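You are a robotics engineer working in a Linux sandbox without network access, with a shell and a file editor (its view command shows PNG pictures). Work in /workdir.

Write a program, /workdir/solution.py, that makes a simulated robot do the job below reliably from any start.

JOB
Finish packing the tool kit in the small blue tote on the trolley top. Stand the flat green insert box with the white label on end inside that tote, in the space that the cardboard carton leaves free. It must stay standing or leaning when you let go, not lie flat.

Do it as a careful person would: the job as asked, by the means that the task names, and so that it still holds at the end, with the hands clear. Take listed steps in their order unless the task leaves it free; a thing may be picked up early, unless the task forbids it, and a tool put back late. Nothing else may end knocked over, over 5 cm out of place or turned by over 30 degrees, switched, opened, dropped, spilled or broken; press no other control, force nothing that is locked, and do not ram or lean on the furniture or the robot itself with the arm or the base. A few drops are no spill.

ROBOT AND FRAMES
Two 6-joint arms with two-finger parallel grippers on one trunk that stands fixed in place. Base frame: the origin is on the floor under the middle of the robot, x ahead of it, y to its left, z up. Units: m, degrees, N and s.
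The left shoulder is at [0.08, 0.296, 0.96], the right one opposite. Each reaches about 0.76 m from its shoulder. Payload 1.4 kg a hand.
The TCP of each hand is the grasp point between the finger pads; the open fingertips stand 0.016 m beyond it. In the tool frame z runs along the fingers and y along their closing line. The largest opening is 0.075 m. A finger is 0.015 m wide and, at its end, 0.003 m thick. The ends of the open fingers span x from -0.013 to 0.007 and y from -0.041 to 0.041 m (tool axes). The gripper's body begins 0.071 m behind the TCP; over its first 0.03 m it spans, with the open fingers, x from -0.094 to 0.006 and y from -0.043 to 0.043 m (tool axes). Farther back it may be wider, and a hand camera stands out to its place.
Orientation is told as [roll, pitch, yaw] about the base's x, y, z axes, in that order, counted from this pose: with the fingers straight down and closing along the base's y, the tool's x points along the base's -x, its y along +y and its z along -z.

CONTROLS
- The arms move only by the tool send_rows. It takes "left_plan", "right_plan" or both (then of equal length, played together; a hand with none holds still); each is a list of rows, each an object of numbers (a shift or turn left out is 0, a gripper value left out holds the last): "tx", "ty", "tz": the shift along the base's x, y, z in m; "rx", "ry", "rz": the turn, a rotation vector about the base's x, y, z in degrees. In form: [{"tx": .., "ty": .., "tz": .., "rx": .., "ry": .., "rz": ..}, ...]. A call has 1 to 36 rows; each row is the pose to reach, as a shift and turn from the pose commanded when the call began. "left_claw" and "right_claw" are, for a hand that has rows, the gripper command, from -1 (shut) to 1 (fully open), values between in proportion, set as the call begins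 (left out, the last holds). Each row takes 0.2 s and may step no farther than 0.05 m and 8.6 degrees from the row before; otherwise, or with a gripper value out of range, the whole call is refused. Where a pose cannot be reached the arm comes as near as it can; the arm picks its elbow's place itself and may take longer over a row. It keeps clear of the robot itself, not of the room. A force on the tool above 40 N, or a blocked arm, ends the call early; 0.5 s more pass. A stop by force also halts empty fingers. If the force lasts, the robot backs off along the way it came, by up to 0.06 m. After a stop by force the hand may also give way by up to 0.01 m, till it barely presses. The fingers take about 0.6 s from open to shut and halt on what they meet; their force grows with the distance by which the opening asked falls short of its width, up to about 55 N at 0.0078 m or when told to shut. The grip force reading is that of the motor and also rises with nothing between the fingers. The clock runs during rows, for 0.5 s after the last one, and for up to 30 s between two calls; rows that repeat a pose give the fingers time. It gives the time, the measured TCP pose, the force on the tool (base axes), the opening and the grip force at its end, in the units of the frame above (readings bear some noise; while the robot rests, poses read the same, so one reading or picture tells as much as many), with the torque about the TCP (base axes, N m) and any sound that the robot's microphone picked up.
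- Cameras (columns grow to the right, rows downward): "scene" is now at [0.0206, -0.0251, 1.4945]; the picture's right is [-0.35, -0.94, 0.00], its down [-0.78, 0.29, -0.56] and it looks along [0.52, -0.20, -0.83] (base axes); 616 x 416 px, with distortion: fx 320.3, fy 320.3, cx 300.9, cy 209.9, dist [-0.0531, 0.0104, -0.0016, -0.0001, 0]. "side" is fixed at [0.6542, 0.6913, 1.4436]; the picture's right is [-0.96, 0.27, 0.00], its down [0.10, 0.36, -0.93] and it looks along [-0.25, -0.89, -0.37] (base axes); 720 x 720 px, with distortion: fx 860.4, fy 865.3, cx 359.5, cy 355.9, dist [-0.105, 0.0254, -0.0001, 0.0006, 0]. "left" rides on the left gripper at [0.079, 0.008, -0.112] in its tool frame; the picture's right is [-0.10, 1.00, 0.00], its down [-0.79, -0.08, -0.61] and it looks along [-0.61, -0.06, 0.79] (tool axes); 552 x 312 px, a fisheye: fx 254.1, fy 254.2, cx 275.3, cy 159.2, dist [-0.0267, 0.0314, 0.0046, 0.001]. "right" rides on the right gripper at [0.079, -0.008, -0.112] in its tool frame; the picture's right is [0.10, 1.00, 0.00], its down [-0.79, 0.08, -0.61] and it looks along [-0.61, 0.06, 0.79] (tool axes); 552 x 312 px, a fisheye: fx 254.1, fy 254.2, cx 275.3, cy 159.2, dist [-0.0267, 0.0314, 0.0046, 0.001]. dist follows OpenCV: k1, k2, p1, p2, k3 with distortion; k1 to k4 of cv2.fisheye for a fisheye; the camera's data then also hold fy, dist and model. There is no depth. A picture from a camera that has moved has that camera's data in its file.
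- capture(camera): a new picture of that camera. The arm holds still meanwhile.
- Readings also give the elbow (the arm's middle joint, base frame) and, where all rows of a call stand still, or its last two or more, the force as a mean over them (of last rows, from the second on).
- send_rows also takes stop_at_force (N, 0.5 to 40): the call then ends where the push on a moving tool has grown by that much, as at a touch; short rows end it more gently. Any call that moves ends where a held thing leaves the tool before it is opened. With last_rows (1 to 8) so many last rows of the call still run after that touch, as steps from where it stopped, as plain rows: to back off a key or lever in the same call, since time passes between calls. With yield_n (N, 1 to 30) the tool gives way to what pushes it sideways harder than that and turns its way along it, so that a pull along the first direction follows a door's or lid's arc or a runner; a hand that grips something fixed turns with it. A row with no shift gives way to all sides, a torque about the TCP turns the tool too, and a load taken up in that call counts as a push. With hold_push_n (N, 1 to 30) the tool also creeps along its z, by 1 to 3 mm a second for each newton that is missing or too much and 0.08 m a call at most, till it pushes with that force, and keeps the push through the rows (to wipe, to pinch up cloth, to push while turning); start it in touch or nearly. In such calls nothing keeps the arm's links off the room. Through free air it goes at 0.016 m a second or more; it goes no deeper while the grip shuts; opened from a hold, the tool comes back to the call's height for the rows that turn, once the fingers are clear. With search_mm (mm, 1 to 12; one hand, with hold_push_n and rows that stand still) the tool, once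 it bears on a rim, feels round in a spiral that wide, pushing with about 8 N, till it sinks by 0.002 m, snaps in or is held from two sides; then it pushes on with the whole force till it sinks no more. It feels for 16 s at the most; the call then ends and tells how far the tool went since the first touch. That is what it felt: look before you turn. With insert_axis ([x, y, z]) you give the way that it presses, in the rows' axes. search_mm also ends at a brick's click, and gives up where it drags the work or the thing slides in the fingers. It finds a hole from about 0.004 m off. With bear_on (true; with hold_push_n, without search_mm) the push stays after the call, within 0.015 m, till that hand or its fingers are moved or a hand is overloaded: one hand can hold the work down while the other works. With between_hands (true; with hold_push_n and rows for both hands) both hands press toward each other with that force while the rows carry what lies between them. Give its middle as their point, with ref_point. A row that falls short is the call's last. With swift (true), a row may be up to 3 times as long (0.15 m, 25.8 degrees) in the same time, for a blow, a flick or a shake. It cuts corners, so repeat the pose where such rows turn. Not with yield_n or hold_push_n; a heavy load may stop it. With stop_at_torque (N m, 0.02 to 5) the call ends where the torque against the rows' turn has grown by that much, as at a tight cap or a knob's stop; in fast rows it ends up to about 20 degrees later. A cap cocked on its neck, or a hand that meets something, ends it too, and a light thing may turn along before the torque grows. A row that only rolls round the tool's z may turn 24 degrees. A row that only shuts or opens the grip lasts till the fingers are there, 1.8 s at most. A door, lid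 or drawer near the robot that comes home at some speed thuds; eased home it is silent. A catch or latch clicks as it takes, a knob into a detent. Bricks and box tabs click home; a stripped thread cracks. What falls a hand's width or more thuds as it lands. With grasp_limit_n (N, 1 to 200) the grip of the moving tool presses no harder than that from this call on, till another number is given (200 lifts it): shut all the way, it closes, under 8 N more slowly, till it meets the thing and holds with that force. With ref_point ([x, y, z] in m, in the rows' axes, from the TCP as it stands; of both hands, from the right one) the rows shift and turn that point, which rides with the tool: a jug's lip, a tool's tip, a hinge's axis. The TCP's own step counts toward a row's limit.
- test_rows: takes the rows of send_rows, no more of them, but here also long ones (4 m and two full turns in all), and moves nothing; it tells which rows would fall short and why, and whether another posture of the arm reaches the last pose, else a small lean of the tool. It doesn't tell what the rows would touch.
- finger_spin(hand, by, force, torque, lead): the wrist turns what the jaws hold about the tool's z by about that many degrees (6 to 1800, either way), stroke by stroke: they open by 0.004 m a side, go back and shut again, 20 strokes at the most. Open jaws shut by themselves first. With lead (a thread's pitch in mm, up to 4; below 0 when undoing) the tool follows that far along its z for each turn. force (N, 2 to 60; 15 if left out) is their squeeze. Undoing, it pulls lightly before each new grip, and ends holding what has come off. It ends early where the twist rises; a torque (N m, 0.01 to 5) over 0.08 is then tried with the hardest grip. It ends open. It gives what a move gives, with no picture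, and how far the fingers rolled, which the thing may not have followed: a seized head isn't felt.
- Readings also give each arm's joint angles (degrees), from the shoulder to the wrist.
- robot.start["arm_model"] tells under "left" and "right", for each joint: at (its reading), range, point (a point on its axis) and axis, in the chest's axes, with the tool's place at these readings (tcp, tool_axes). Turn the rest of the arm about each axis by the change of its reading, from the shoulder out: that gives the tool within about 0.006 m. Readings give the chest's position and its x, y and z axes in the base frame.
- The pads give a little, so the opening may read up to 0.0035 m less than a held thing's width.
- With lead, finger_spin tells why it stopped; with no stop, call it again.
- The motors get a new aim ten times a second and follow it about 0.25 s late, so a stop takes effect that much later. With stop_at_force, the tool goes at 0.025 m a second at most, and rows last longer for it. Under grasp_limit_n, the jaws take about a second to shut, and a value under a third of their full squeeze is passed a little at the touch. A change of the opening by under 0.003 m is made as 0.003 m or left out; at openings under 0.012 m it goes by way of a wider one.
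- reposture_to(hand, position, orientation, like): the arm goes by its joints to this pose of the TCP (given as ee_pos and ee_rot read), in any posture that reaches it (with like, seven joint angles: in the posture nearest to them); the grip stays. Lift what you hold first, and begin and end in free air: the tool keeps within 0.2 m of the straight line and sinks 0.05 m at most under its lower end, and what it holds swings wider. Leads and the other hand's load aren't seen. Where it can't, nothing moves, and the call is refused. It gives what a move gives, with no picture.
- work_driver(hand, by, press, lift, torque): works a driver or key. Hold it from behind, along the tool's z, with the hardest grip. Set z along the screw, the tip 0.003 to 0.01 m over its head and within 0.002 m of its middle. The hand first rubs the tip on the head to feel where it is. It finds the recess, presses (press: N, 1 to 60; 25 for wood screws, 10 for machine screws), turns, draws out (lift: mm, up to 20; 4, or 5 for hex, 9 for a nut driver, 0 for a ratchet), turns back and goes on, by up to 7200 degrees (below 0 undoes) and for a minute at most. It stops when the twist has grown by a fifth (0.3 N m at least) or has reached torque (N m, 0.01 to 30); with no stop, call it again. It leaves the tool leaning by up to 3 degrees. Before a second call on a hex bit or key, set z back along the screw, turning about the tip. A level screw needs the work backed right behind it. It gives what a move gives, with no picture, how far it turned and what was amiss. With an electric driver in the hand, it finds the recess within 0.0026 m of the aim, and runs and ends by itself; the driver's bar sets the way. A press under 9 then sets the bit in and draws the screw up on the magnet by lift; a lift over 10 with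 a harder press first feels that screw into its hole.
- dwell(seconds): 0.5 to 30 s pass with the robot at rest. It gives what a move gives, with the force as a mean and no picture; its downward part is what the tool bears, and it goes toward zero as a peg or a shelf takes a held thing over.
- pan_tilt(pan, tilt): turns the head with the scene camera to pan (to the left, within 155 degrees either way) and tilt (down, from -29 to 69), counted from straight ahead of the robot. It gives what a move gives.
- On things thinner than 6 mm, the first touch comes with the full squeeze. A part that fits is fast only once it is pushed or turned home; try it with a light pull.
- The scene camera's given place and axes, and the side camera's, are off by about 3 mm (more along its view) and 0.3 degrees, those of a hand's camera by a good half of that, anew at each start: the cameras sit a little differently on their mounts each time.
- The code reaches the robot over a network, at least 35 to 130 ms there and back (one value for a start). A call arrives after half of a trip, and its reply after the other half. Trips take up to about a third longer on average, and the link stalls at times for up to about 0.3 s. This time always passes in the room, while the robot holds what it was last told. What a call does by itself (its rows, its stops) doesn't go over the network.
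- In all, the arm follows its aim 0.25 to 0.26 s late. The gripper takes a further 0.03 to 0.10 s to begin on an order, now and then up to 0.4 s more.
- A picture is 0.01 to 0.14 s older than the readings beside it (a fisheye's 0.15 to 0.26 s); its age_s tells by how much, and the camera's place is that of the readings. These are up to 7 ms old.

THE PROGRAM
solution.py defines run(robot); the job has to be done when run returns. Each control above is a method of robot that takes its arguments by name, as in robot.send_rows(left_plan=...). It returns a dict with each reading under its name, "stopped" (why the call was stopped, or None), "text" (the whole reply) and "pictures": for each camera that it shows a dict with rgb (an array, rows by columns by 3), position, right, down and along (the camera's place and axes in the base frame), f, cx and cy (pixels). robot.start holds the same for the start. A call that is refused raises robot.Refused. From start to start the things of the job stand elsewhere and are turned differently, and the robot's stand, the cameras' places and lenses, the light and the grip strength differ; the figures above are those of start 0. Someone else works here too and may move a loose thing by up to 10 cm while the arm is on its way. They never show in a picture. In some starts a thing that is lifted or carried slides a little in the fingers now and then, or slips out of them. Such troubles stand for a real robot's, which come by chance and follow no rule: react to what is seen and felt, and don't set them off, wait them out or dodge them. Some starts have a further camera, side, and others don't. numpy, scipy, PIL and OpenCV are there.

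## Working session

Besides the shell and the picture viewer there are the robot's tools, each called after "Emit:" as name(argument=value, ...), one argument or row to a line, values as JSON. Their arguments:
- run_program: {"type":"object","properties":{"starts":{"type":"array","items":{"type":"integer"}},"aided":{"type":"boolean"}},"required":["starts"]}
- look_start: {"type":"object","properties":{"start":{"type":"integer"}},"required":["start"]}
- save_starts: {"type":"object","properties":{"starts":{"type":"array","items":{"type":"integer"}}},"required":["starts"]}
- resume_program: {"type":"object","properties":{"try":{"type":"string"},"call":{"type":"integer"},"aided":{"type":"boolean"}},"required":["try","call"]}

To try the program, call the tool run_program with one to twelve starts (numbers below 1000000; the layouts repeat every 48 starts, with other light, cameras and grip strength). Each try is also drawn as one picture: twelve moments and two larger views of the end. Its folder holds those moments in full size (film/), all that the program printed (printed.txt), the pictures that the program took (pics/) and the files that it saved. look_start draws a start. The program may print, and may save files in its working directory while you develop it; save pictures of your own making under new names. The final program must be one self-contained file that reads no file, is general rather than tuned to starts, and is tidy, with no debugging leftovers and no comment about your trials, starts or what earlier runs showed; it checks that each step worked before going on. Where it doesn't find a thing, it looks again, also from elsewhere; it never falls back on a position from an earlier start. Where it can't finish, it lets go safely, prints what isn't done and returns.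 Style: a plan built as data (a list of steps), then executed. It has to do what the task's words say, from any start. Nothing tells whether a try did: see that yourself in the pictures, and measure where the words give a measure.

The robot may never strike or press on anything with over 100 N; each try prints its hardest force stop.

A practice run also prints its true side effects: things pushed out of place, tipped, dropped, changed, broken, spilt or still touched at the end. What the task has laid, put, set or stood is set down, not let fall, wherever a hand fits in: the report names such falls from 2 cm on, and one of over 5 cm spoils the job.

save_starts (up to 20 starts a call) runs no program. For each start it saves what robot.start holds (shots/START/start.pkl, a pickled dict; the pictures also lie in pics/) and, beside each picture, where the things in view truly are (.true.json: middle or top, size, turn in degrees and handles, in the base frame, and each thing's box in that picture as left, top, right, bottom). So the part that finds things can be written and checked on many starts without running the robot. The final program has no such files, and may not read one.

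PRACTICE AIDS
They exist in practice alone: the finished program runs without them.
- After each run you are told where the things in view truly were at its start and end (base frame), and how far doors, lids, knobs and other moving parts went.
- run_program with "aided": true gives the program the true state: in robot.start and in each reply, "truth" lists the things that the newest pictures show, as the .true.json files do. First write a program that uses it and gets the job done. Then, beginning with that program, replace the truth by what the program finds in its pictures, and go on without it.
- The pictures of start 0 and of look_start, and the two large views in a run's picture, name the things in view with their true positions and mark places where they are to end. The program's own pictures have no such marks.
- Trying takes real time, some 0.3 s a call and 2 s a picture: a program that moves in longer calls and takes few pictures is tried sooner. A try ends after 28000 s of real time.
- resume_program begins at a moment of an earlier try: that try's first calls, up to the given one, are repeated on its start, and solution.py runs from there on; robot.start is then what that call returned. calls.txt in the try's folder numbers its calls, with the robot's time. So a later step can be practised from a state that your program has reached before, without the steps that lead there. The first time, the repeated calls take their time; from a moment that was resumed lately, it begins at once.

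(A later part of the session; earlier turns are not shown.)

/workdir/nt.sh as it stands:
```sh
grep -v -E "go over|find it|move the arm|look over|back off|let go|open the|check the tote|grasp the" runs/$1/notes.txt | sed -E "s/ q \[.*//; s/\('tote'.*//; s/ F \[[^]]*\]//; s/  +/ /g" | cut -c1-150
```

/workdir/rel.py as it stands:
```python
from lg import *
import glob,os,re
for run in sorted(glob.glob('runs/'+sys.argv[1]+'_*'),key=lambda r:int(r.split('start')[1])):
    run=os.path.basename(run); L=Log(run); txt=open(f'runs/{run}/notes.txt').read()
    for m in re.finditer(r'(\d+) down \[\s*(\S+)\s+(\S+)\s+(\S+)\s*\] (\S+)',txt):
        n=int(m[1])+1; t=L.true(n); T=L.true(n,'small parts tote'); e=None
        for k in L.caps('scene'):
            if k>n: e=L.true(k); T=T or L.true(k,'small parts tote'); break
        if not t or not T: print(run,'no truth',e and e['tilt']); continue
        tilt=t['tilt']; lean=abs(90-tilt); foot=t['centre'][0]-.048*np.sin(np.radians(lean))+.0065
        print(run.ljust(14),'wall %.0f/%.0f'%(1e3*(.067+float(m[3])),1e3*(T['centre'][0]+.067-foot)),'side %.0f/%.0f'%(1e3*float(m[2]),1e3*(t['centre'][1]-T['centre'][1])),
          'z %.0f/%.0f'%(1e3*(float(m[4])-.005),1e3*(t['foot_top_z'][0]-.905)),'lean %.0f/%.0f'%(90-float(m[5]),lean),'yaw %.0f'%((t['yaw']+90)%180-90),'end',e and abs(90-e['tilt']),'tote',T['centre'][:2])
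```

Emit:
run_program(
  starts=[96,97,99,100,101,103,105,106,108,109,110,161],
  aided=true,
)

```text
start 96: the program ran to its end; ended at 74 s after 50 calls; force stops 0; side effects: none; picture: runs/019_start96/film.png
truly, at the start (base frame, m): carbide insert box middle [0.477, -0.297, 0.906], turned 14.0 degrees; small parts tote middle [0.55, -0.031, 0.95], turned -90.0 degrees; circlips carton middle [0.55, -0.086, 0.925], turned -90.0 degrees; hand tap middle [0.429, -0.148, 0.526], turned 60.0 degrees; flange nut middle [0.43, 0.135, 0.528], turned -90.0 degrees; ring gauge middle [0.45, 0.335, 0.528], turned -90.0 degrees; steel bush middle [0.5, -0.255, 0.54], turned -90.0 degrees; hand tap middle [0.498, 0.203, 0.524], turned 40.0 degrees
truly, at the end (base frame, m): carbide insert box middle [0.595, 0.014, 0.953], turned -177.0 degrees; small parts tote middle [0.55, -0.031, 0.95], turned -90.0 degrees; flange nut middle [0.43, 0.135, 0.528], turned -90.0 degrees; ring gauge middle [0.45, 0.335, 0.528], turned -90.0 degrees; hand tap middle [0.498, 0.203, 0.524], turned 40.0 degrees; circlips carton middle [0.55, -0.086, 0.925], turned -90.0 degrees
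carry stand The job is done

start 97: the program ran to its end; ended at 272 s after 205 calls; force stops 0; side effects: none; picture: runs/019_start97/film.png
truly, at the start (base frame, m): carbide insert box middle [0.607, -0.263, 0.906], turned 176.0 degrees; small parts tote middle [0.5, -0.081, 0.95], turned -90.0 degrees; drawing middle [0.712, 0.26, 0.9], its own corners [[0.542, 0.197, 0.9], [0.829, 0.121, 0.901], [0.882, 0.324, 0.9], [0.595, 0.4, 0.899]], 100% lying open; circlips carton middle [0.5, -0.136, 0.925], turned -90.0 degrees
truly, at the end (base frame, m): carbide insert box middle [0.546, -0.032, 0.953], turned 179.0 degrees; small parts tote middle [0.5, -0.081, 0.95], turned -90.0 degrees; circlips carton middle [0.5, -0.136, 0.925], turned -90.0 degrees; gauge case middle [0.8, -0.2, 0.917], turned -90.0 degrees; twist drill middle [0.806, -0.235, 0.94], turned -104.0 degrees; drawing middle [0.712, 0.26, 0.9], its own corners [[0.542, 0.197, 0.9], [0.829, 0.121, 0.901], [0.882, 0.324, 0.9], [0.595, 0.4, 0.899]], 100% lying open
carry SLIP !carry_the_box_to carry stand !check_the_grip:_ SLIP !carry_the_box_to stand SLIP !tip_it_upright_o stand SLIP !tip_it_upright_o stand SLIP !lift_it:_stopped stand SLIP !tip_it_upright_o carry stand The job is done

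start 99: the program ran to its end; ended at 97 s after 81 calls; force stops 0; side effects: none; picture: runs/019_start99/film.png
truly, at the start (base frame, m): carbide insert box middle [0.488, -0.259, 0.906], turned 130.0 degrees; small parts tote middle [0.5, -0.031, 0.95], turned -90.0 degrees; circlips carton middle [0.5, -0.086, 0.925], turned -90.0 degrees; twist drill middle [0.806, -0.185, 0.94], turned -104.0 degrees; gauge case middle [0.8, -0.15, 0.917], turned -90.0 degrees
truly, at the end (base frame, m): carbide insert box middle [0.545, 0.01, 0.953], turned 0.0 degrees; small parts tote middle [0.5, -0.031, 0.95], turned -90.0 degrees; circlips carton middle [0.5, -0.086, 0.925], turned -90.0 degrees
carry !close_in_on_it:_ carry stand The job is done

start 100: the program ran to its end; ended at 72 s after 53 calls; force stops 0; side effects: none; picture: runs/019_start100/film.png
truly, at the start (base frame, m): carbide insert box middle [0.48, -0.365, 0.906], turned 34.0 degrees; small parts tote middle [0.5, -0.081, 0.95], turned -90.0 degrees; drawing middle [0.712, 0.26, 0.9], its own corners [[0.542, 0.197, 0.9], [0.829, 0.121, 0.901], [0.882, 0.324, 0.9], [0.595, 0.4, 0.899]], 100% lying open; circlips carton middle [0.5, -0.136, 0.925], turned -90.0 degrees
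truly, at the end (base frame, m): carbide insert box middle [0.546, -0.039, 0.953], turned -179.0 degrees; small parts tote middle [0.5, -0.081, 0.95], turned -90.0 degrees; circlips carton middle [0.5, -0.136, 0.925], turned -90.0 degrees; drawing middle [0.712, 0.26, 0.9], its own corners [[0.542, 0.197, 0.9], [0.829, 0.121, 0.901], [0.882, 0.324, 0.9], [0.595, 0.4, 0.899]], 100% lying open
carry stand The job is done

start 101: the program ran to its end; ended at 137 s after 98 calls; force stops 0; side effects: none; picture: runs/019_start101/film.png
truly, at the start (base frame, m): carbide insert box middle [0.626, -0.259, 0.906], turned -104.0 degrees; small parts tote middle [0.55, -0.031, 0.95], turned -90.0 degrees; circlips carton middle [0.55, -0.086, 0.925], turned -90.0 degrees; hand tap middle [0.429, -0.148, 0.526], turned 60.0 degrees; ring gauge middle [0.45, 0.335, 0.528], turned -90.0 degrees; flange nut middle [0.43, 0.135, 0.528], turned -90.0 degrees; steel bush middle [0.5, -0.255, 0.54], turned -90.0 degrees; hand tap middle [0.498, 0.203, 0.524], turned 40.0 degrees
truly, at the end (base frame, m): carbide insert box middle [0.596, 0.016, 0.953], turned 0.0 degrees; small parts tote middle [0.55, -0.031, 0.95], turned -90.0 degrees; ring gauge middle [0.45, 0.335, 0.528], turned -90.0 degrees; flange nut middle [0.43, 0.135, 0.528], turned -90.0 degrees; hand tap middle [0.498, 0.203, 0.524], turned 40.0 degrees; circlips carton middle [0.55, -0.086, 0.925], turned -90.0 degrees
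hook !close_in_on_it:_ hook carry SLIP !carry_the_box_to carry stand The job is done

start 103: the program ran to its end; ended at 87 s after 61 calls; force stops 0; side effects: none; picture: runs/019_start103/film.png
truly, at the start (base frame, m): carbide insert box middle [0.482, -0.243, 0.906], turned 155.0 degrees; small parts tote middle [0.6, -0.081, 0.95], turned -90.0 degrees; circlips carton middle [0.6, -0.136, 0.925], turned -90.0 degrees; ring gauge middle [0.5, 0.285, 0.528], turned -90.0 degrees; hand tap middle [0.479, -0.198, 0.526], turned 60.0 degrees; steel bush middle [0.55, -0.305, 0.54], turned -90.0 degrees
truly, at the end (base frame, m): carbide insert box middle [0.645, -0.036, 0.953], turned 2.0 degrees; small parts tote middle [0.6, -0.081, 0.95], turned -90.0 degrees; ring gauge middle [0.5, 0.285, 0.528], turned -90.0 degrees
carry !close_in_on_it:_ carry stand The job is done

start 105: the program ran to its end; ended at 159 s after 121 calls; force stops 0; side effects: none; picture: runs/019_start105/film.png
truly, at the start (base frame, m): carbide insert box middle [0.6, -0.366, 0.906], turned 48.0 degrees; small parts tote middle [0.55, -0.031, 0.95], turned -90.0 degrees; circlips carton middle [0.55, -0.086, 0.925], turned -90.0 degrees; ring gauge middle [0.45, 0.335, 0.528], turned -90.0 degrees; hand tap middle [0.429, -0.148, 0.526], turned 60.0 degrees; steel bush middle [0.5, -0.255, 0.54], turned -90.0 degrees; flange nut middle [0.43, 0.135, 0.528], turned -90.0 degrees; hand tap middle [0.498, 0.203, 0.524], turned 40.0 degrees
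truly, at the end (base frame, m): carbide insert box middle [0.597, 0.017, 0.953], turned -178.0 degrees; small parts tote middle [0.55, -0.031, 0.95], turned -90.0 degrees; ring gauge middle [0.45, 0.335, 0.528], turned -90.0 degrees; flange nut middle [0.43, 0.135, 0.528], turned -90.0 degrees; hand tap middle [0.498, 0.203, 0.524], turned 40.0 degrees; circlips carton middle [0.55, -0.086, 0.925], turned -90.0 degrees
carry SLIP !carry_the_box_to carry stand SLIP !tip_it_upright_o stand SLIP !tip_it_upright_o stand The job is done

start 106: the program ran to its end; ended at 46 s after 31 calls; force stops 0; side effects: none; picture: runs/019_start106/film.png
truly, at the start (base frame, m): carbide insert box middle [0.46, -0.315, 0.906], turned -62.0 degrees; small parts tote middle [0.55, -0.081, 0.95], turned -90.0 degrees; circlips carton middle [0.55, -0.136, 0.925], turned -90.0 degrees; hand tap middle [0.429, -0.198, 0.526], turned 60.0 degrees; ring gauge middle [0.45, 0.285, 0.528], turned -90.0 degrees; steel bush middle [0.5, -0.305, 0.54], turned -90.0 degrees; flange nut middle [0.43, 0.085, 0.528], turned -90.0 degrees; hand tap middle [0.498, 0.153, 0.524], turned 40.0 degrees
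truly, at the end (base frame, m): carbide insert box middle [0.598, -0.037, 0.953], turned -178.0 degrees; small parts tote middle [0.55, -0.081, 0.95], turned -90.0 degrees; ring gauge middle [0.45, 0.285, 0.528], turned -90.0 degrees; flange nut middle [0.43, 0.085, 0.528], turned -90.0 degrees; circlips carton middle [0.55, -0.136, 0.925], turned -90.0 degrees; hand tap middle [0.498, 0.153, 0.524], turned 40.0 degrees
stand The job is done

start 108: the program ran to its end; ended at 80 s after 59 calls; force stops 0; side effects: none; picture: runs/019_start108/film.png
truly, at the start (base frame, m): carbide insert box middle [0.597, -0.222, 0.906], turned -129.0 degrees; small parts tote middle [0.5, -0.031, 0.95], turned -90.0 degrees; circlips carton middle [0.5, -0.086, 0.925], turned -90.0 degrees; twist drill middle [0.806, -0.185, 0.94], turned -104.0 degrees; gauge case middle [0.8, -0.15, 0.917], turned -90.0 degrees
truly, at the end (base frame, m): carbide insert box middle [0.547, 0.014, 0.953], turned 0.0 degrees; small parts tote middle [0.5, -0.031, 0.95], turned -90.0 degrees; circlips carton middle [0.5, -0.086, 0.925], turned -90.0 degrees
carry stand The job is done

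start 109: the program ran to its end; ended at 95 s after 70 calls; force stops 0; side effects: none; picture: runs/019_start109/film.png
truly, at the start (base frame, m): carbide insert box middle [0.499, -0.389, 0.906], turned -121.0 degrees; small parts tote middle [0.55, -0.081, 0.95], turned -90.0 degrees; circlips carton middle [0.55, -0.136, 0.925], turned -90.0 degrees; hand tap middle [0.429, -0.198, 0.526], turned 60.0 degrees; ring gauge middle [0.45, 0.285, 0.528], turned -90.0 degrees; steel bush middle [0.5, -0.305, 0.54], turned -90.0 degrees; flange nut middle [0.43, 0.085, 0.528], turned -90.0 degrees; hand tap middle [0.498, 0.153, 0.524], turned 40.0 degrees
truly, at the end (base frame, m): carbide insert box middle [0.596, -0.035, 0.953], turned 1.0 degrees; small parts tote middle [0.55, -0.081, 0.95], turned -90.0 degrees; ring gauge middle [0.45, 0.285, 0.528], turned -90.0 degrees; circlips carton middle [0.55, -0.136, 0.925], turned -90.0 degrees; flange nut middle [0.43, 0.085, 0.528], turned -90.0 degrees; hand tap middle [0.498, 0.153, 0.524], turned 40.0 degrees
carry SLIP !carry_the_box_to carry SLIP !carry_the_box_to stand The job is done

start 110: the program ran to its end; ended at 88 s after 67 calls; force stops 0; side effects: none; picture: runs/019_start110/film.png
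truly, at the start (base frame, m): carbide insert box middle [0.549, -0.353, 0.906], turned 14.0 degrees; small parts tote middle [0.55, -0.031, 0.95], turned -90.0 degrees; circlips carton middle [0.55, -0.086, 0.925], turned -90.0 degrees; hand tap middle [0.429, -0.148, 0.526], turned 60.0 degrees; ring gauge middle [0.45, 0.335, 0.528], turned -90.0 degrees; flange nut middle [0.43, 0.135, 0.528], turned -90.0 degrees; steel bush middle [0.5, -0.255, 0.54], turned -90.0 degrees; hand tap middle [0.498, 0.203, 0.524], turned 40.0 degrees
truly, at the end (base frame, m): carbide insert box middle [0.598, 0.019, 0.953], turned -180.0 degrees; small parts tote middle [0.55, -0.031, 0.95], turned -90.0 degrees; ring gauge middle [0.45, 0.335, 0.528], turned -90.0 degrees; flange nut middle [0.43, 0.135, 0.528], turned -90.0 degrees; hand tap middle [0.498, 0.203, 0.524], turned 40.0 degrees; circlips carton middle [0.55, -0.086, 0.925], turned -90.0 degrees
carry stand The job is done

start 161: the program ran to its end; ended at 107 s after 76 calls; force stops 0; side effects: none; picture: runs/019_start161/film.png
truly, at the start (base frame, m): carbide insert box middle [0.668, -0.201, 0.906], turned 115.0 degrees; small parts tote middle [0.55, -0.031, 0.95], turned -90.0 degrees; circlips carton middle [0.55, -0.086, 0.925], turned -90.0 degrees; hand tap middle [0.429, -0.148, 0.526], turned 60.0 degrees; flange nut middle [0.43, 0.135, 0.528], turned -90.0 degrees; ring gauge middle [0.45, 0.335, 0.528], turned -90.0 degrees; steel bush middle [0.5, -0.255, 0.54], turned -90.0 degrees; hand tap middle [0.498, 0.203, 0.524], turned 40.0 degrees
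truly, at the end (base frame, m): carbide insert box middle [0.597, 0.011, 0.953], turned 0.0 degrees; small parts tote middle [0.55, -0.031, 0.95], turned -90.0 degrees; flange nut middle [0.43, 0.135, 0.528], turned -90.0 degrees; ring gauge middle [0.45, 0.335, 0.528], turned -90.0 degrees; hand tap middle [0.498, 0.203, 0.524], turned 40.0 degrees; circlips carton middle [0.55, -0.086, 0.925], turned -90.0 degrees
hook !close_in_on_it:_ hook carry stand The job is done
```

```bash
cd /workdir && python rel.py 019; sh nt.sh 019_start97 | head -150
```

```text
019_start96    wall 31/29 side 45/44 z -2/0 lean 16/15 yaw 2 end 16 tote [0.55, -0.031]
019_start97    wall 30/28 side 50/50 z 2/4 lean 15/14 yaw 1 end 16 tote [0.5, -0.081]
019_start99    wall 30/32 side 41/41 z 0/0 lean 17/17 yaw -1 end 19 tote [0.5, -0.031]
019_start100   wall 31/29 side 41/40 z 0/2 lean 15/15 yaw -3 end 16 tote [0.5, -0.081]
019_start101   wall 27/27 side 47/47 z -1/0 lean 15/14 yaw -2 end 16 tote [0.55, -0.031]
019_start103   wall 31/31 side 44/44 z 2/1 lean 16/15 yaw 0 end 18 tote [0.6, -0.081]
019_start105   wall 29/25 side 46/47 z -1/0 lean 17/13 yaw -3 end 14 tote [0.55, -0.031]
019_start106   wall 26/23 side 47/44 z -0/0 lean 16/12 yaw 1 end 13 tote [0.55, -0.081]
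019_start108   wall 30/27 side 47/44 z -1/0 lean 15/13 yaw -3 end 16 tote [0.5, -0.031]
019_start109   wall 29/28 side 47/46 z 2/0 lean 15/14 yaw 0 end 16 tote [0.55, -0.081]
019_start110   wall 28/24 side 47/49 z 1/0 lean 17/13 yaw -2 end 14 tote [0.55, -0.031]
019_start161   wall 27/26 side 42/41 z 1/0 lean 15/13 yaw -3 end 15 tote [0.55, -0.031]
 [3 scene] ('box', [0.607, -0.263, 0.906], 176.0, 0, [0.9, 0.913]) 
3 find the box and a move for it: t 3.0 [0.2754, -0.3236, 1.1784] [0.1, -46.8, -6.2] w 0.0749 0.0
 3 MOVE carry True [ 0.6103 -0.2589] 176.385 [0.0079 0.0014 0.0119] [-0.4924 -0.0868 -0.866 ] [ 0.37 -0.27]
 5 sight 1.0 [ 0.0101 -0.0021 -0.0051 -0.7538 -0.0597 -1.8785]
 7 miss 0.958 [ 0.0041 -0.0002 0.0176] [ 0.0077 -0.0009 -0.0026 -0.7653 0.0019 -1.9228]
7 close in on it: t 11.3 [0.606, -0.2595, 0.9333] [-0.8, -30.0, 5.9] w 0.0619 0.1
 13 miss 0.943 [-0.0023 -0.0003 0.001 ] [ 0.0071 -0.0005 -0.0021 -0.4977 -0.0395 -2.0171]
13 bring the fingers round it: t 15.6 [0.6117, -0.2597, 0.9172] [-1.0, -30.1, 4.9] w 0.0619 0.0
17 lift it: t 22.1 [0.6011, -0.2601, 0.9384] [-0.9, -29.3, 4.6] w 0.0395 19.8
 17 low way 1
 STOP 18 stopped in row 9 (right hand): the held thing left the tool; the commanded pose is now the measured one
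Trouble: could not carry the box to a free place: the box is not in the fingers
 [19 scene] ('box', [0.515, -0.263, 0.906], 164.0, 0, [0.9, 0.913]) 
25 find the box and a move for it: t 30.9 [0.2782, -0.323, 1.192] [1.1, -49.4, -7.1] w 0.0538 0.0
 25 MOVE carry True [ 0.5154 -0.2597] 164.01 [-0.0275 0. 0.0119] [-0.342 0. -0.9397] [ 0.37 -0.27]
 27 sight 1.0 [ 0.0055 -0.005 -0.0009 -1.5089 -0.3472 -2.1098]
 29 miss 0.978 [ 0.0072 -0.0007 0.0204] [ 0.0041 -0.0038 -0.0012 -1.484 -0.1755 -1.8041]
29 close in on it: t 38.5 [0.5391, -0.2682, 0.9378] [-1.4, -20.3, -17.3] w 0.0619 0.0
 33 miss 0.978 [-0.0018 -0.0014 -0.0007] [ 0.0034 -0.0045 -0.0004 -1.4649 -0.1685 -2.0696]
33 bring the fingers round it: t 41.2 [0.5471, -0.2718, 0.9176] [-1.4, -20.8, -17.3] w 0.0619 0.0
36 lift it: t 45.9 [0.5458, -0.2717, 0.9362] [-1.6, -20.3, -17.0] w 0.0393 18.8
 36 low way 1
37 carry the box to a free place: t 48.9 [0.3898, -0.2962, 0.9333] [0.0, -20.1, -59.7] w 0.0393 18.7
39 set it down: t 51.0 [0.3826, -0.2954, 0.918] [0.1, -20.1, -59.9] w 0.0393 18.8
 [44 scene] ('box', [0.364, -0.267, 0.906], 122.0, 0, [0.9, 0.913]) 
44 find the box and a move for it: t 57.4 [0.2812, -0.3243, 1.1863] [1.1, -48.2, -6.8] w 0.0624 0.0
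 44 MOVE stand True [ 0.3644 -0.2638] 121.922 [0.0362 0. 0.0126] [-0.3256 0. -0.9455] False
 46 sight 1.0 [ 0.003 -0.0028 0.0026 -1.3541 -1.0952 -1.315 ]
 48 miss 0.955 [-0.0094 -0.0015 0.0179] [ 0.002 -0.0017 0.0033 -1.3176 -1.0968 -1.3613]
48 close in on it: t 66.6 [0.3534, -0.2411, 0.9395] [-0.1, 20.5, 121.2] w 0.0624 0.1
 50 miss 0.969 [-0.002 0.0002 0.0005] [ 0.001 -0.0003 0.0034 -1.1738 -0.9451 -1.3822]
50 bring the fingers round it: t 67.8 [0.3476, -0.2343, 0.922] [0.0, 21.0, 120.5] w 0.0624 0.0
53 lift it: t 72.6 [0.3489, -0.2329, 0.9441] [-0.8, 21.3, 120.2] w 0.0356 0.1
 [54 right] ('box', [0.364, -0.263, 0.906], 121.0, 0, [0.9, 0.913]) 
 54 held 0.932 [-0.0072 -0.0015 0.0165 -0.7552 -6.0953 0.4217] [0.0362 0.0021 0.0273] 1.0
Trouble: could not check the grip: the box has slid to the fingertips
56 rise out of the tote: t 72.6 [0.3489, -0.2329, 0.9441] [-0.8, 21.3, 120.2] w 0.0356 0.1
 56 low way 1
 STOP 57 stopped in row 1 (right hand): the held thing left the tool; the commanded pose is now the measured one
Trouble: could not carry the box to a free place: the box is not in the fingers
64 find the box and a move for it: t 83.7 [0.2798, -0.324, 1.1876] [-1.1, -47.8, -5.5] w 0.0541 0.0
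 64 MOVE stand True [ 0.3649 -0.2607] 121.338 [0.0362 0. 0.0126] [-0.3256 0. -0.9455] False
 66 sight 1.0 [ 0.003 -0.0027 0.0024 -1.4149 -0.7106 -1.1397]
 68 miss 0.963 [-0.0102 -0.0012 0.0198] [ 0.0015 -0.0013 0.0028 -1.5677 -1.0893 -0.9633]
68 close in on it: t 92.8 [0.3538, -0.2381, 0.9408] [0.4, 20.6, 121.2] w 0.0621 0.1
 70 miss 0.967 [-0.0006 -0.0005 0.0003] [ 0.0014 -0.001 0.0034 -1.3609 -1.2133 -1.0494]
70 bring the fingers round it: t 93.9 [0.3486, -0.2304, 0.9216] [-0.1, 20.9, 120.4] w 0.0621 0.1
73 lift it: t 98.8 [0.3488, -0.2302, 0.9434] [-0.6, 20.9, 120.0] w 0.0395 19.6
 [74 right] ('box', [0.366, -0.262, 0.928], 120.0, 0, [0.922, 0.935]) 
 74 held 0.962 [ 0.0003 -0.0011 -0.0003 0.1196 0.8041 0.9791] [0.0356 0.0016 0.0129] 0.993
74 check the grip: t 98.8 [0.3488, -0.2302, 0.9434] [-0.6, 20.9, 120.0] w 0.0395 19.6
 74 stand 270.0 0.009 [ 0.04 -0.036] 74.5
 STOP 75 stopped in row 5 (right hand): the held thing left the tool; the commanded pose is now the measured one
Trouble: could not tip it upright over the tote: stopped in row 5 (right hand): the held thing left the tool; the commanded pose is now the measured o
 [76 scene] ('box', [0.381, -0.24, 0.906], 125.0, 0, [0.9, 0.913]) 
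82 find the box and a move for it: t 109.5 [0.2788, -0.3219, 1.1849] [-1.2, -48.2, -5.4] w 0.0546 0.0
 82 MOVE stand True [ 0.3822 -0.2373] 125.564 [0.0362 0. 0.0126] [-0.3256 0. -0.9455] False
 84 sight 1.0 [ 0.0029 -0.0025 0.0021 -0.7842 -0.9705 -1.3377]
 86 miss 0.962 [-0.0088 -0.0018 0.0185] [ 0.0016 -0.001 0.0032 -0.6185 -1.3 -1.3475]
86 close in on it: t 119.1 [0.3693, -0.2143, 0.9402] [-0.2, 19.8, 124.8] w 0.0624 0.1
 88 miss 0.967 [-0.0014 -0.0001 -0.0008] [ 0.0007 -0.0006 0.004 -0.7282 -1.4411 -1.3519]
88 bring the fingers round it: t 120.2 [0.3632, -0.2089, 0.9214] [-0.5, 20.4, 124.1] w 0.0624 0.0
91 lift it: t 125.3 [0.3623, -0.2095, 0.9422] [-0.6, 20.8, 123.9] w 0.0395 19.7
 [92 right] ('box', [0.381, -0.24, 0.927], 124.0, 0, [0.921, 0.934]) 
 92 held 0.951 [ 0.0003 -0.0011 0.0009 -0.0405 0.3105 0.8517] [0.0353 0.0015 0.0127] 1.0
92 check the grip: t 125.3 [0.3623, -0.2095, 0.9422] [-0.6, 20.8, 123.9] w 0.0395 19.7
 92 stand 270.0 0.009 [ 0.04 -0.036] 74.5
 STOP 93 stopped in row 6 (right hand): the held thing left the tool; the commanded pose is now the measured one
Trouble: could not tip it upright over the tote: stopped in row 6 (right hand): the held thing left the tool; the commanded pose is now the measured o
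 [94 scene] ('box', [0.391, -0.206, 0.906], 125.0, 0, [0.9, 0.913]) 
100 find the box and a move for it: t 136.0 [0.2793, -0.3236, 1.1864] [-1.1, -48.2, -5.2] w 0.0541 0.1
 100 MOVE stand True [ 0.3923 -0.2033] 125.844 [0.0378 0. 0.0128] [-0.4226 0. -0.9063] False
 102 sight 1.0 [ 0.0021 -0.0016 0.0015 0.9776 -0.7578 -1.1504]
 104 miss 0.963 [-0.0103 -0.001 0.0193] [ 0.0012 0. 0.0034 1.0863 -1.1495 -1.231 ]
104 close in on it: t 146.3 [0.3782, -0.1807, 0.9421] [-0.8, 24.5, 124.9] w 0.0619 0.1
 106 miss 0.967 [-0.0003 -0.0008 -0.0002] [ 0. 0.0006 0.0035 1.1074 -1.4728 -0.9963]
106 bring the fingers round it: t 147.6 [0.3714, -0.1716, 0.9226] [-1.5, 24.9, 123.9] w 0.0619 0.2
 STOP 109 stopped in row 2 (right hand): the held thing left the tool; the commanded pose is now the measured one
Trouble: could not lift it: stopped in row 2 (right hand): the held thing left the tool; the commanded pose is now the measured one
 [110 scene] ('box', [0.389, -0.206, 0.906], 125.0, 0, [0.9, 0.913]) 
116 find the box and a move for it: t 162.1 [0.2803, -0.323, 1.1892] [-1.1, -48.3, -5.8] w 0.0543 0.1
 116 MOVE stand True [ 0.3907 -0.2032] 125.506 [0.0378 0. 0.0128] [-0.4226 0. -0.9063] False
 118 sight 1.0 [ 0.0026 -0.0009 0.0025 0.4195 1.0328 -1.3781]
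 120 miss 0.973 [-0.0103 -0.0004 0.0226] [ 0.0013 0.0005 0.0027 0.6441 0.8334 -1.2676]
120 close in on it: t 172.1 [0.3773, -0.1801, 0.9451] [0.8, 24.5, 125.3] w 0.0624 0.1
 122 miss 0.976 [-0.0007 -0.002 -0.0015] [ 0.0001 0.0001 0.0039 0.6346 0.6808 -1.5209]
122 bring the fingers round it: t 173.2 [0.3718, -0.1714, 0.9222] [0.2, 24.3, 124.1] w 0.0624 0.0
125 lift it: t 178.1 [0.3718, -0.1694, 0.9424] [0.1, 23.9, 124.1] w 0.0398 19.3
 [126 right] ('box', [0.391, -0.203, 0.926], 123.0, 1, [0.919, 0.933]) 
 126 held 0.963 [ 0.0012 0.0001 0. -1.0463 0.4281 1.782 ] [0.0381 0.0014 0.0111] 1.0
126 check the grip: t 178.1 [0.3718, -0.1694, 0.9424] [0.1, 23.9, 124.1] w 0.0398 19.3
 126 stand 0.0 0.005 [0.066 0.015] 73.0
 STOP 127 stopped in row 4 (right hand): the held thing left the tool; the commanded pose is now the measured one
Trouble: could not tip it upright over the tote: stopped in row 4 (right hand): the held thing left the tool; the commanded pose is now the measured o
 [128 scene] ('box', [0.393, -0.2, 0.906], 121.0, 0, [0.9, 0.913]) 
134 find the box and a move for it: t 188.7 [0.277, -0.3233, 1.1885] [-1.1, -48.1, -5.6] w 0.0543 0.0
 134 MOVE carry True [ 0.3946 -0.1971] 121.135 [-0.0384 0.001 0.0126] [ 0.3368 -0.0594 -0.9397] [ 0.345 -0.17 ]
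 136 sight 1.0 [-0.0035 -0.0057 -0.0053 -0.0544 0.3705 -1.1485]
 139 miss 0.984 [ 0.0074 -0.0004 0.02 ] [-0.0027 -0.005 -0.0059 0.2276 -0.0861 -1.1569]
139 close in on it: t 198.4 [0.407, -0.2292, 0.9331] [-0.7, 20.3, -70.3] w 0.0624 0.1
 145 miss 0.985 [-0.0002 0.0014 0.0021] [-0.0015 -0.0041 -0.0066 0.3678 -0.1505 -1.1511]
 151 miss 0.983 [-0. 0.0012 0.0025] [-0.0016 -0.0033 -0.0077 0.5793 -0.5919 -0.7317]
 157 miss 0.984 [0.0001 0.0012 0.0026] [-0.0013 -0.0029 -0.0081 0.6139 -1.204 -0.6606]
157 bring the fingers round it: t 210.8 [0.4106, -0.2343, 0.9136] [1.0, 20.4, -69.3] w 0.0624 0.5
161 lift it: t 217.2 [0.4029, -0.2368, 0.9264] [-1.9, 20.3, -69.5] w 0.04 16.5
 161 low way 1
162 carry the box to a free place: t 218.7 [0.3475, -0.2093, 0.9384] [0.4, 19.7, -89.8] w 0.04 17.2
165 set it down: t 221.7 [0.3456, -0.2083, 0.914] [-0.1, 20.4, -90.2] w 0.04 15.9
 [170 scene] ('box', [0.343, -0.167, 0.906], 93.0, 0, [0.9, 0.913]) 
170 find the box and a move for it: t 229.5 [0.2816, -0.3179, 1.1884] [1.1, -47.2, -6.5] w 0.0619 0.0
 170 MOVE stand True [ 0.346 -0.1638] -86.743 [ 0.0362 -0. 0.0126] [-0.3256 0. -0.9455] False
 172 sight 1.0 [-0.003 -0.0056 -0.0056 -0.3549 0.3386 -1.2401]
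 175 miss 0.989 [-0.0088 -0.0001 0.0208] [-0.0031 -0.0062 -0.0067 -0.1876 0.1218 -1.0482]
175 close in on it: t 238.7 [0.344, -0.1973, 0.9333] [-0.7, 18.9, -88.3] w 0.0619 0.1
 181 miss 0.984 [ 0.0006 -0.001 0.0012] [-0.0023 -0.005 -0.0068 -0.7879 -0.1116 -1.1463]
181 bring the fingers round it: t 243.0 [0.3441, -0.2057, 0.9138] [-0.2, 19.1, -87.8] w 0.0619 0.1
184 lift it: t 247.9 [0.3414, -0.2091, 0.9329] [-0.9, 18.2, -88.1] w 0.0398 19.3
 [185 right] ('box', [0.341, -0.169, 0.924], 91.0, 1, [0.917, 0.932]) 
 185 held 0.985 [ 0.0008 0.0011 -0. -0.5989 -0.9755 2.5582] [0.0381 0.0006 0.0127] 0.983
185 check the grip: t 247.9 [0.3414, -0.2091, 0.9329] [-0.9, 18.2, -88.1] w 0.0398 19.3
 185 stand 270.0 0.008 [ 0.045 -0.036] 74.5
186 tip it upright over the tote: t 254.3 [0.4975, -0.03, 1.1189] [-2.9, -51.9, 4.1] w 0.0395 17.8
 [187 right] ('box', [0.499, -0.033, 1.07], -166.0, 77, [1.021, 1.119]) 
 187 held 0.973 [ 0.0005 -0.002 0.0057 0.4845 -3.9625 -2.1039] [0.0417 0.0013 0.015 ] 0.976
187 check the grip again: t 254.3 [0.4975, -0.03, 1.1189] [-2.9, -51.9, 4.1] w 0.0395 17.8
 188 check tote 0.878 [-0.0001 0.0002 -0. -0.0009 0.002 0.2616] (np.float64(-0.093), np.float64(-0.01499999999999993), np.float64(-0.093), np.float64(
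 188 stand 270.0 0.007 [ 0.05 -0.036] 73.0
 [191 right] ('box', [0.516, -0.028, 1.019], -169.0, 80, [0.97, 1.068]) 
 191 held 0.992 [ 0.0009 -0.0002 0.0018 0.2764 -1.6055 0.0725] [0.0437 0.0014 0.015 ] 0.964
 191 tote 0.853 [ 0.0032 -0.0012 0.0054 0.9078 -0.9564 -2.6014]
191 dip its foot into the tote: t 257.1 [0.514, -0.027, 1.0719] [-1.1, -52.5, 0.6] w 0.0398 17.8
 191 stand 270.0 0.009 [ 0.05 -0.036] 74.5
 [194 right] ('box', [0.542, -0.033, 1.002], -178.0, 82, [0.954, 1.051]) 
 194 held 0.988 [ 0.0001 -0.0003 0.0014 -0.2322 -1.1862 -0.105 ] [0.0447 0.0018 0.0153] 0.96
 194 tote 0.877 [ 0.0001 0.0009 -0.0009 0.0554 0.2112 0.225 ]
194 lower it further: t 259.7 [0.5378, -0.0318, 1.0538] [0.9, -54.5, -3.6] w 0.0395 17.1
 194 stand 270.0 0.009 [ 0.05 -0.036] 74.5
 196 foot miss [ 0.001 -0.0001 0.0026 -0.1526 -0.1982 0.1576]
 196 down [ 0.05 -0.037 0.0075] 74.702
 [197 right] ('box', [0.544, -0.031, 0.957], -179.0, 76, [0.909, 1.005]) 
197 set its foot on the floor: t 262.5 [0.5459, -0.0295, 1.0087] [0.5, -47.8, -2.8] w 0.0395 17.5
198 let it lean on the wall: t 264.1 [0.5459, -0.0294, 1.0085] [0.7, -47.7, -3.1] w 0.0536 0.0
200 draw the hand out: t 267.4 [0.5104, -0.0291, 1.112] [2.3, -48.2, -4.1] w 0.0536 0.1
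 [203 scene] ('box', [0.546, -0.032, 0.953], 179.0, 74, [0.905, 1.001]) 
205 find the box and a move for it: t 268.1 [0.5105, -0.0292, 1.1123] [2.3, -48.3, -4.2] w 0.0536 0.1
The job is done.
```

View /workdir/runs/019_start97/film.png

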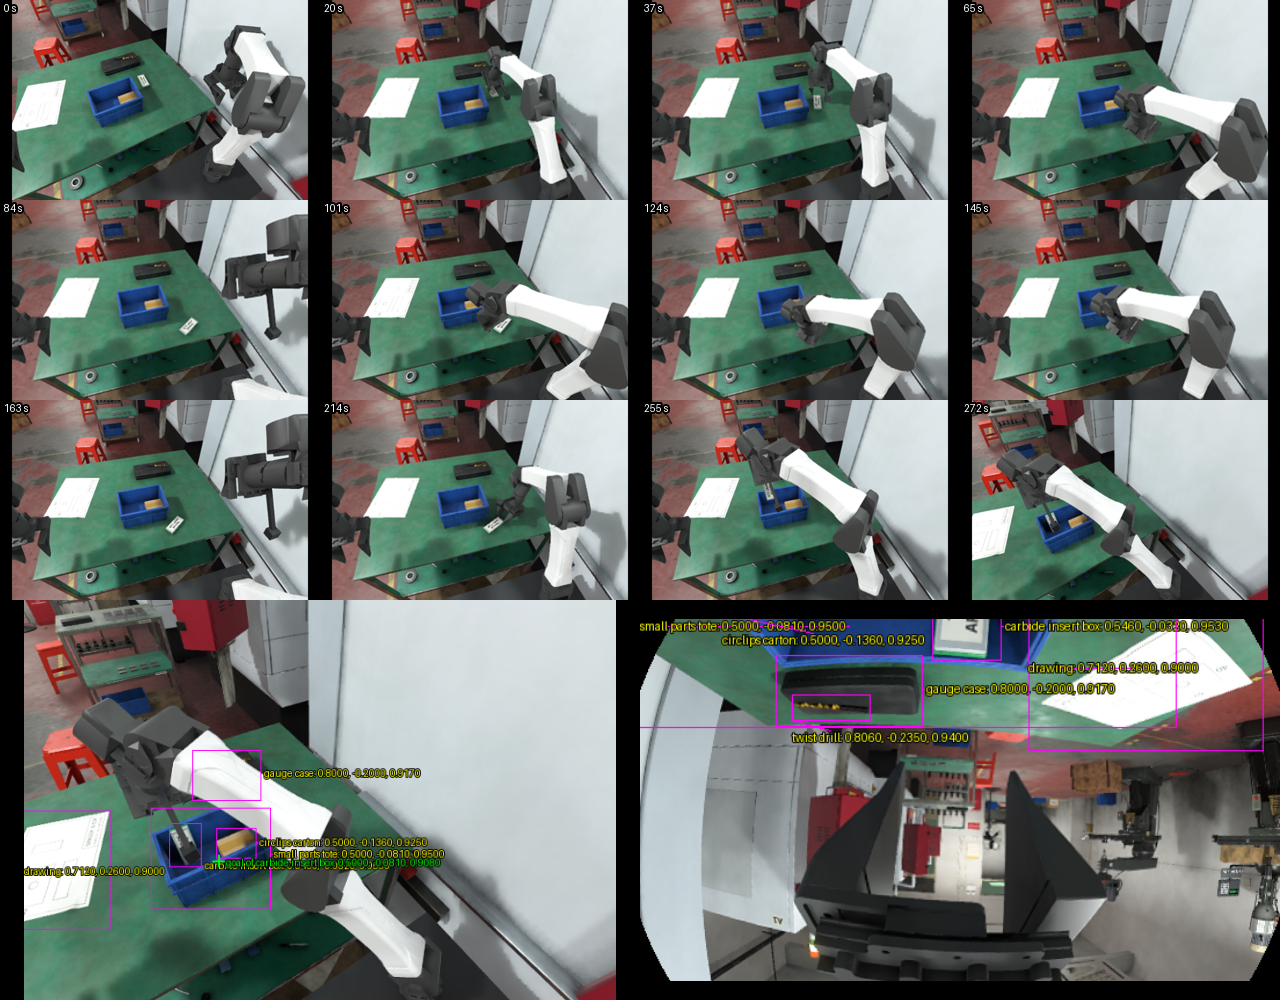

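```bash
cd /workdir && tail -12 runs/019_start97/notes.txt | cut -c1-260; tail -12 runs/019_start97/calls.txt | cut -c1-250; for s in 96 99 105 161; do tail -4 runs/019_start$s/notes.txt | cut -c1-200; done
```

```text
194 lower it further: t 259.7 [0.5378, -0.0318, 1.0538] [0.9, -54.5, -3.6] F [-1.0, -0.8, 0.0] w 0.0395 17.1 q [ 36.5  31.   61.3  40.2 120.8  25.8]
   194 stand 270.0 0.009 [ 0.05  -0.036] 74.5
   196 foot miss [ 0.001  -0.0001  0.0026 -0.1526 -0.1982  0.1576]
   196 down [ 0.05   -0.037   0.0075] 74.702
      [197 right] ('box', [0.544, -0.031, 0.957], -179.0, 76, [0.909, 1.005]) ('tote', [0.5, -0.081], -90.0)
197 set its foot on the floor: t 262.5 [0.5459, -0.0295, 1.0087] [0.5, -47.8, -2.8] F [1.2, 0.9, 1.6] w 0.0395 17.5 q [ 34.9  37.4  57.4  43.8 116.4  27.3]
198 let it lean on the wall: t 264.1 [0.5459, -0.0294, 1.0085] [0.7, -47.7, -3.1] F [0.8, 0.4, 1.6] w 0.0536 0.0 q [ 34.9  37.4  57.5  43.8 116.4  27.5]
200 draw the hand out: t 267.4 [0.5104, -0.0291, 1.112] [2.3, -48.2, -4.1] F [-2.8, -2.3, -0.5] w 0.0536 0.1 q [ 37.3  45.7  16.7  76.3 117.6  29.8]
201 move the arm out of the view: t 268.1 [0.5105, -0.0292, 1.1123] [2.3, -48.3, -4.2] F [-1.5, -1.0, -0.3] w 0.0536 0.1 q [ 37.3  45.7  16.6  76.3 117.6  29.8]
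      [203 scene] ('box', [0.546, -0.032, 0.953], 179.0, 74, [0.905, 1.001]) ('tote', [0.5, -0.081], -90.0)
205 find the box and a move for it: t 268.1 [0.5105, -0.0292, 1.1123] [2.3, -48.3, -4.2] F [-1.5, -1.0, -0.3] w 0.0536 0.1 q [ 37.3  45.7  16.6  76.3 117.6  29.8]
The job is done.
194 259.8 s capture
195 261.5 s send_rows
196 262.5 s send_rows
197 262.6 s capture
198 264.1 s send_rows
199 265.6 s send_rows
200 267.4 s send_rows
201 268.1 s send_rows
202 269.3 s pan_tilt
203 269.4 s capture
204 272.1 s pan_tilt
205 272.2 s capture
48 move the arm out of the view: t 72.6 [0.2795, -0.3214, 1.1829] [-0.2, -48.3, -6.2] F [1.0, 2.9, 4.3] w 0.0545 0.1 q [ -4.9 -27.9  85.4  74.3  91.2   0.9]
      [50 scene] ('box', [0.595, 0.014, 0.953], -177.0, 74, [0.905, 1.001]) ('tote', [0.55, -0.031], -90.0)
50 find the box and a move for it: t 72.6 [0.2795, -0.3214, 1.1829] [-0.2, -48.3, -6.2] F [1.0, 2.9, 4.3] w 0.0545 0.1 q [ -4.9 -27.9  85.4  74.3  91.2   0.9]
The job is done.
79 move the arm out of the view: t 95.9 [0.2771, -0.3233, 1.1932] [0.4, -49.3, -6.7] F [1.0, 2.3, 3.4] w 0.0536 0.0 q [ -6.3 -27.5  82.6  75.6  89.8   0.2]
      [81 scene] ('box', [0.545, 0.01, 0.953], 0.0, 71, [0.905, 1.0]) ('tote', [0.5, -0.031], -90.0)
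81 find the box and a move for it: t 95.9 [0.2771, -0.3233, 1.1932] [0.4, -49.3, -6.7] F [1.0, 2.3, 3.4] w 0.0536 0.0 q [ -6.3 -27.5  82.6  75.6  89.8   0.2]
The job is done.
119 move the arm out of the view: t 157.9 [0.2772, -0.3221, 1.1849] [-0.3, -48.4, -6.3] F [2.2, 0.9, 2.8] w 0.0536 0.0 q [ -5.1 -28.1  84.9  74.8  91.2   0.8]
      [121 scene] ('box', [0.597, 0.017, 0.953], -178.0, 76, [0.905, 1.001]) ('tote', [0.55, -0.031], -90.0)
121 find the box and a move for it: t 157.9 [0.2772, -0.3221, 1.1849] [-0.3, -48.4, -6.3] F [2.2, 0.9, 2.8] w 0.0536 0.0 q [ -5.1 -28.1  84.9  74.8  91.2   0.8]
The job is done.
74 move the arm out of the view: t 105.6 [0.2788, -0.321, 1.1733] [-1.5, -47.4, -4.8] F [0.8, 3.0, 3.3] w 0.0542 0.0 q [ -3.9 -28.8  88.   73.4  92.2   0.6]
      [76 scene] ('box', [0.597, 0.011, 0.953], 0.0, 75, [0.905, 1.001]) ('tote', [0.55, -0.031], -90.0)
76 find the box and a move for it: t 105.6 [0.2788, -0.321, 1.1733] [-1.5, -47.4, -4.8] F [0.8, 3.0, 3.3] w 0.0542 0.0 q [ -3.9 -28.8  88.   73.4  92.2   0.6]
The job is done.
```

```bash
cd /workdir && cat lg.py; for s in 105 109 101; do echo == $s; grep -B3 -A3 "left the tool; the commanded pose is now the measured one$" runs/019_start$s/notes.txt | cut -c1-170; done
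```

```text
exec(''.join(open('/workdir/src/'+f).read() for f in ('a_head.py','b_vision.py','c_arm.py','d_plan.py')))
import pickle,dev,time,sys
np.set_printoptions(precision=4,suppress=True,linewidth=200)
class Log:
    def __init__(s,run): s.start,s.L=pickle.load(open(f'/workdir/runs/{run}/log.pkl','rb'))
    def pic(s,n):
        nm,kw,o=s.L[n-1]; return o['pictures'][kw['camera']]
    def hand(s,n):
        class R: start=s.start
        h=Hand(R)
        for nm,kw,o in s.L[:n]:
            if 'right_ee_pos' in o: h.reading=o
        return h
    def true(s,n,name='carbide insert box'):
        for t in s.L[n-1][2].get('truth',[]):
            if t['name']==name: return t
    def caps(s,cam): return [i+1 for i,(nm,kw,o) in enumerate(s.L) if nm=='capture' and kw['camera']==cam]
def wire(corners,pose):
    V=place(pose,corners); return [(V[a],V[b]) for a,b in [(0,1),(1,2),(2,3),(3,0),(4,5),(5,6),(6,7),(7,4),(0,4),(1,5),(2,6),(3,7)]]
def tiltof(g): return np.degrees(np.arctan2(-g[0,2],-g[2,2]))
def tile(ims,cols,out):
    h=max(i.shape[0] for i in ims); w=max(i.shape[1] for i in ims); rows=(len(ims)+cols-1)//cols
    M=np.zeros((rows*h,cols*w,3),np.uint8)
    for k,i in enumerate(ims): M[k//cols*h:k//cols*h+i.shape[0],k%cols*w:k%cols*w+i.shape[1]]=i
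    cv2.imwrite(out,M)
== 105
18 grasp the box: t 23.0 [0.6088, -0.3527, 0.9252] [-4.3, -42.2, 30.3] F [4.6, -1.6, 2.1] w 0.0411 16.6 q [ -9.8  38.9  71.4  32.4  68.1 -30.9]
20 lift it: t 24.9 [0.6086, -0.3522, 0.9473] [-4.2, -42.0, 30.2] F [-6.8, 0.9, -3.7] w 0.0411 16.2 q [ -9.7  38.7  66.6  37.8  68.1 -30.9]
   20 low way 1
   STOP 21 stopped in row 6 (right hand): the held thing left the tool; the commanded pose is now the measured one
Trouble: could not carry the box to a free place: the box is not in the fingers
      [22 scene] ('box', [0.566, -0.341, 0.906], 44.0, 0, [0.9, 0.913]) ('tote', [0.55, -0.031], -90.0)
24 open the fingers: t 29.1 [0.5374, -0.3094, 0.9437] [-2.8, -41.1, 47.6] F [-1.9, -0.1, -0.6] w 0.0543 0.0 q [ -8.2  26.7  84.5  40.2  59.  -46.6]
--
   63 held 0.982 [-0.0001 -0.0009 -0.0007 -0.2083 -0.1857 -0.8372] [0.0368 0.0005 0.0132] 0.994
63 check the grip: t 81.2 [0.4085, -0.2843, 0.9372] [0.6, 18.7, -98.3] F [-0.9, -0.7, -2.1] w 0.0398 15.9 q [-13.2  17.1  99.9  64.   71.4  85.1]
   63 stand 270.0 0.009 [ 0.045 -0.036] 74.5
   STOP 64 stopped in row 3 (right hand): the held thing left the tool; the commanded pose is now the measured one
Trouble: could not tip it upright over the tote: stopped in row 3 (right hand): the held thing left the tool; the commanded pose is now the measured one
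      [65 scene] ('box', [0.417, -0.256, 0.906], 82.0, 0, [0.9, 0.913]) ('tote', [0.55, -0.031], -90.0)
67 open the fingers: t 85.6 [0.4169, -0.2794, 0.9862] [12.2, 15.1, -90.9] F [0.2, 0.1, 0.2] w 0.0543 0.1 q [-11.2   9.2  98.2  62.9  73.3  82.7]
68 back off: t 87.0 [0.4159, -0.2607, 1.0288] [11.6, 15.5, -90.9] F [-0.3, -0.6, -2.8] w 0.0543 0.1 q [-8.2  8.9 89.  72.1 73.4 85.8]
--
   84 held 0.982 [ 0.0001 -0.0008 -0.0003  0.065  -0.5283 -0.9946] [0.0363 0.0003 0.0132] 1.0
84 check the grip: t 108.5 [0.413, -0.2931, 0.9378] [0.8, 19.6, -96.6] F [-0.9, 1.4, -2.7] w 0.0398 15.8 q [-14.8  19.3  97.1  65.5  70.5  81.7]
   84 stand 270.0 0.009 [ 0.04  -0.036] 74.5
   STOP 85 stopped in row 6 (right hand): the held thing left the tool; the commanded pose is now the measured one
Trouble: could not tip it upright over the tote: stopped in row 6 (right hand): the held thing left the tool; the commanded pose is now the measured one
      [86 scene] ('box', [0.438, -0.276, 0.906], 83.0, 0, [0.9, 0.913]) ('tote', [0.55, -0.031], -90.0)
88 open the fingers: t 113.6 [0.4354, -0.2764, 1.0333] [23.6, 5.9, -78.8] F [0.1, 0.9, 0.4] w 0.0543 0.0 q [-8.4  6.2 91.4 61.7 77.1 73.9]
89 back off: t 115.0 [0.4312, -0.2585, 1.0814] [24.1, 6.0, -78.5] F [-4.6, 1.5, -3.2] w 0.0543 0.0 q [-5.5  6.4 80.2 71.6 77.9 76.6]
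== 109
12 grasp the box: t 17.4 [0.499, -0.392, 0.9199] [-2.8, -20.8, 42.7] F [-1.9, -0.8, 1.0] w 0.0424 19.5 q [-13.1  32.5  75.9  57.2  74.6 -53.3]
14 lift it: t 19.3 [0.4991, -0.3919, 0.9403] [-2.8, -20.8, 42.7] F [0.4, -0.6, -1.2] w 0.0422 19.1 q [-13.1  32.4  71.4  61.9  74.6 -53.3]
   14 low way 1
   STOP 15 stopped in row 6 (right hand): the held thing left the tool; the commanded pose is now the measured one
Trouble: could not carry the box to a free place: the box is not in the fingers
      [16 scene] ('box', [0.483, -0.361, 0.906], -131.0, 0, [0.9, 0.913]) ('tote', [0.55, -0.081], -90.0)
18 open the fingers: t 24.2 [0.463, -0.3261, 0.9373] [-1.4, -20.0, 57.4] F [0.1, -0.5, -0.1] w 0.0542 0.0 q [ -5.4  24.1  84.1  61.   73.  -61. ]
--
32 grasp the box: t 42.8 [0.4844, -0.3633, 0.9189] [-2.3, -20.3, 52.5] F [-2.7, 0.0, 1.9] w 0.0392 18.9 q [-10.   29.5  80.6  58.3  73.2 -60.4]
34 lift it: t 44.8 [0.4835, -0.3615, 0.9342] [-1.4, -19.9, 52.4] F [-3.6, 1.0, -4.3] w 0.0392 18.4 q [ -9.8  29.7  76.6  62.9  73.2 -60.4]
   34 low way 1
   STOP 35 stopped in row 6 (right hand): the held thing left the tool; the commanded pose is now the measured one
Trouble: could not carry the box to a free place: the box is not in the fingers
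      [36 scene] ('box', [0.467, -0.328, 0.906], -124.0, 0, [0.9, 0.913]) ('tote', [0.55, -0.081], -90.0)
38 open the fingers: t 48.7 [0.4494, -0.297, 0.9385] [-1.0, -20.1, 65.0] F [-0.7, -0.6, 0.9] w 0.0536 0.1 q [ -1.6  21.6  87.3  61.9  72.1 -64.9]
== 101
40 grasp the box: t 56.6 [0.5366, -0.2861, 0.9165] [-2.3, -38.8, 67.8] F [-5.9, 0.8, 0.8] w 0.041 16.5 q [ -6.2  36.4  73.5  54.9  53.8 -68.3]
41 lift it: t 57.8 [0.5329, -0.2836, 0.9323] [-0.8, -38.4, 67.2] F [-5.0, 1.0, -3.7] w 0.041 16.8 q [ -5.9  36.4  69.9  59.8  53.8 -68.2]
   41 low way 1
   STOP 42 stopped in row 5 (right hand): the held thing left the tool; the commanded pose is now the measured one
Trouble: could not carry the box to a free place: the box is not in the fingers
      [43 scene] ('box', [0.504, -0.287, 0.906], -101.0, 0, [0.9, 0.913]) ('tote', [0.55, -0.031], -90.0)
45 open the fingers: t 61.5 [0.4748, -0.261, 0.9323] [-0.5, -38.9, 71.3] F [0.1, 0.4, -0.3] w 0.0539 0.1 q [ -4.   23.9  88.9  55.   52.7 -71. ]
```

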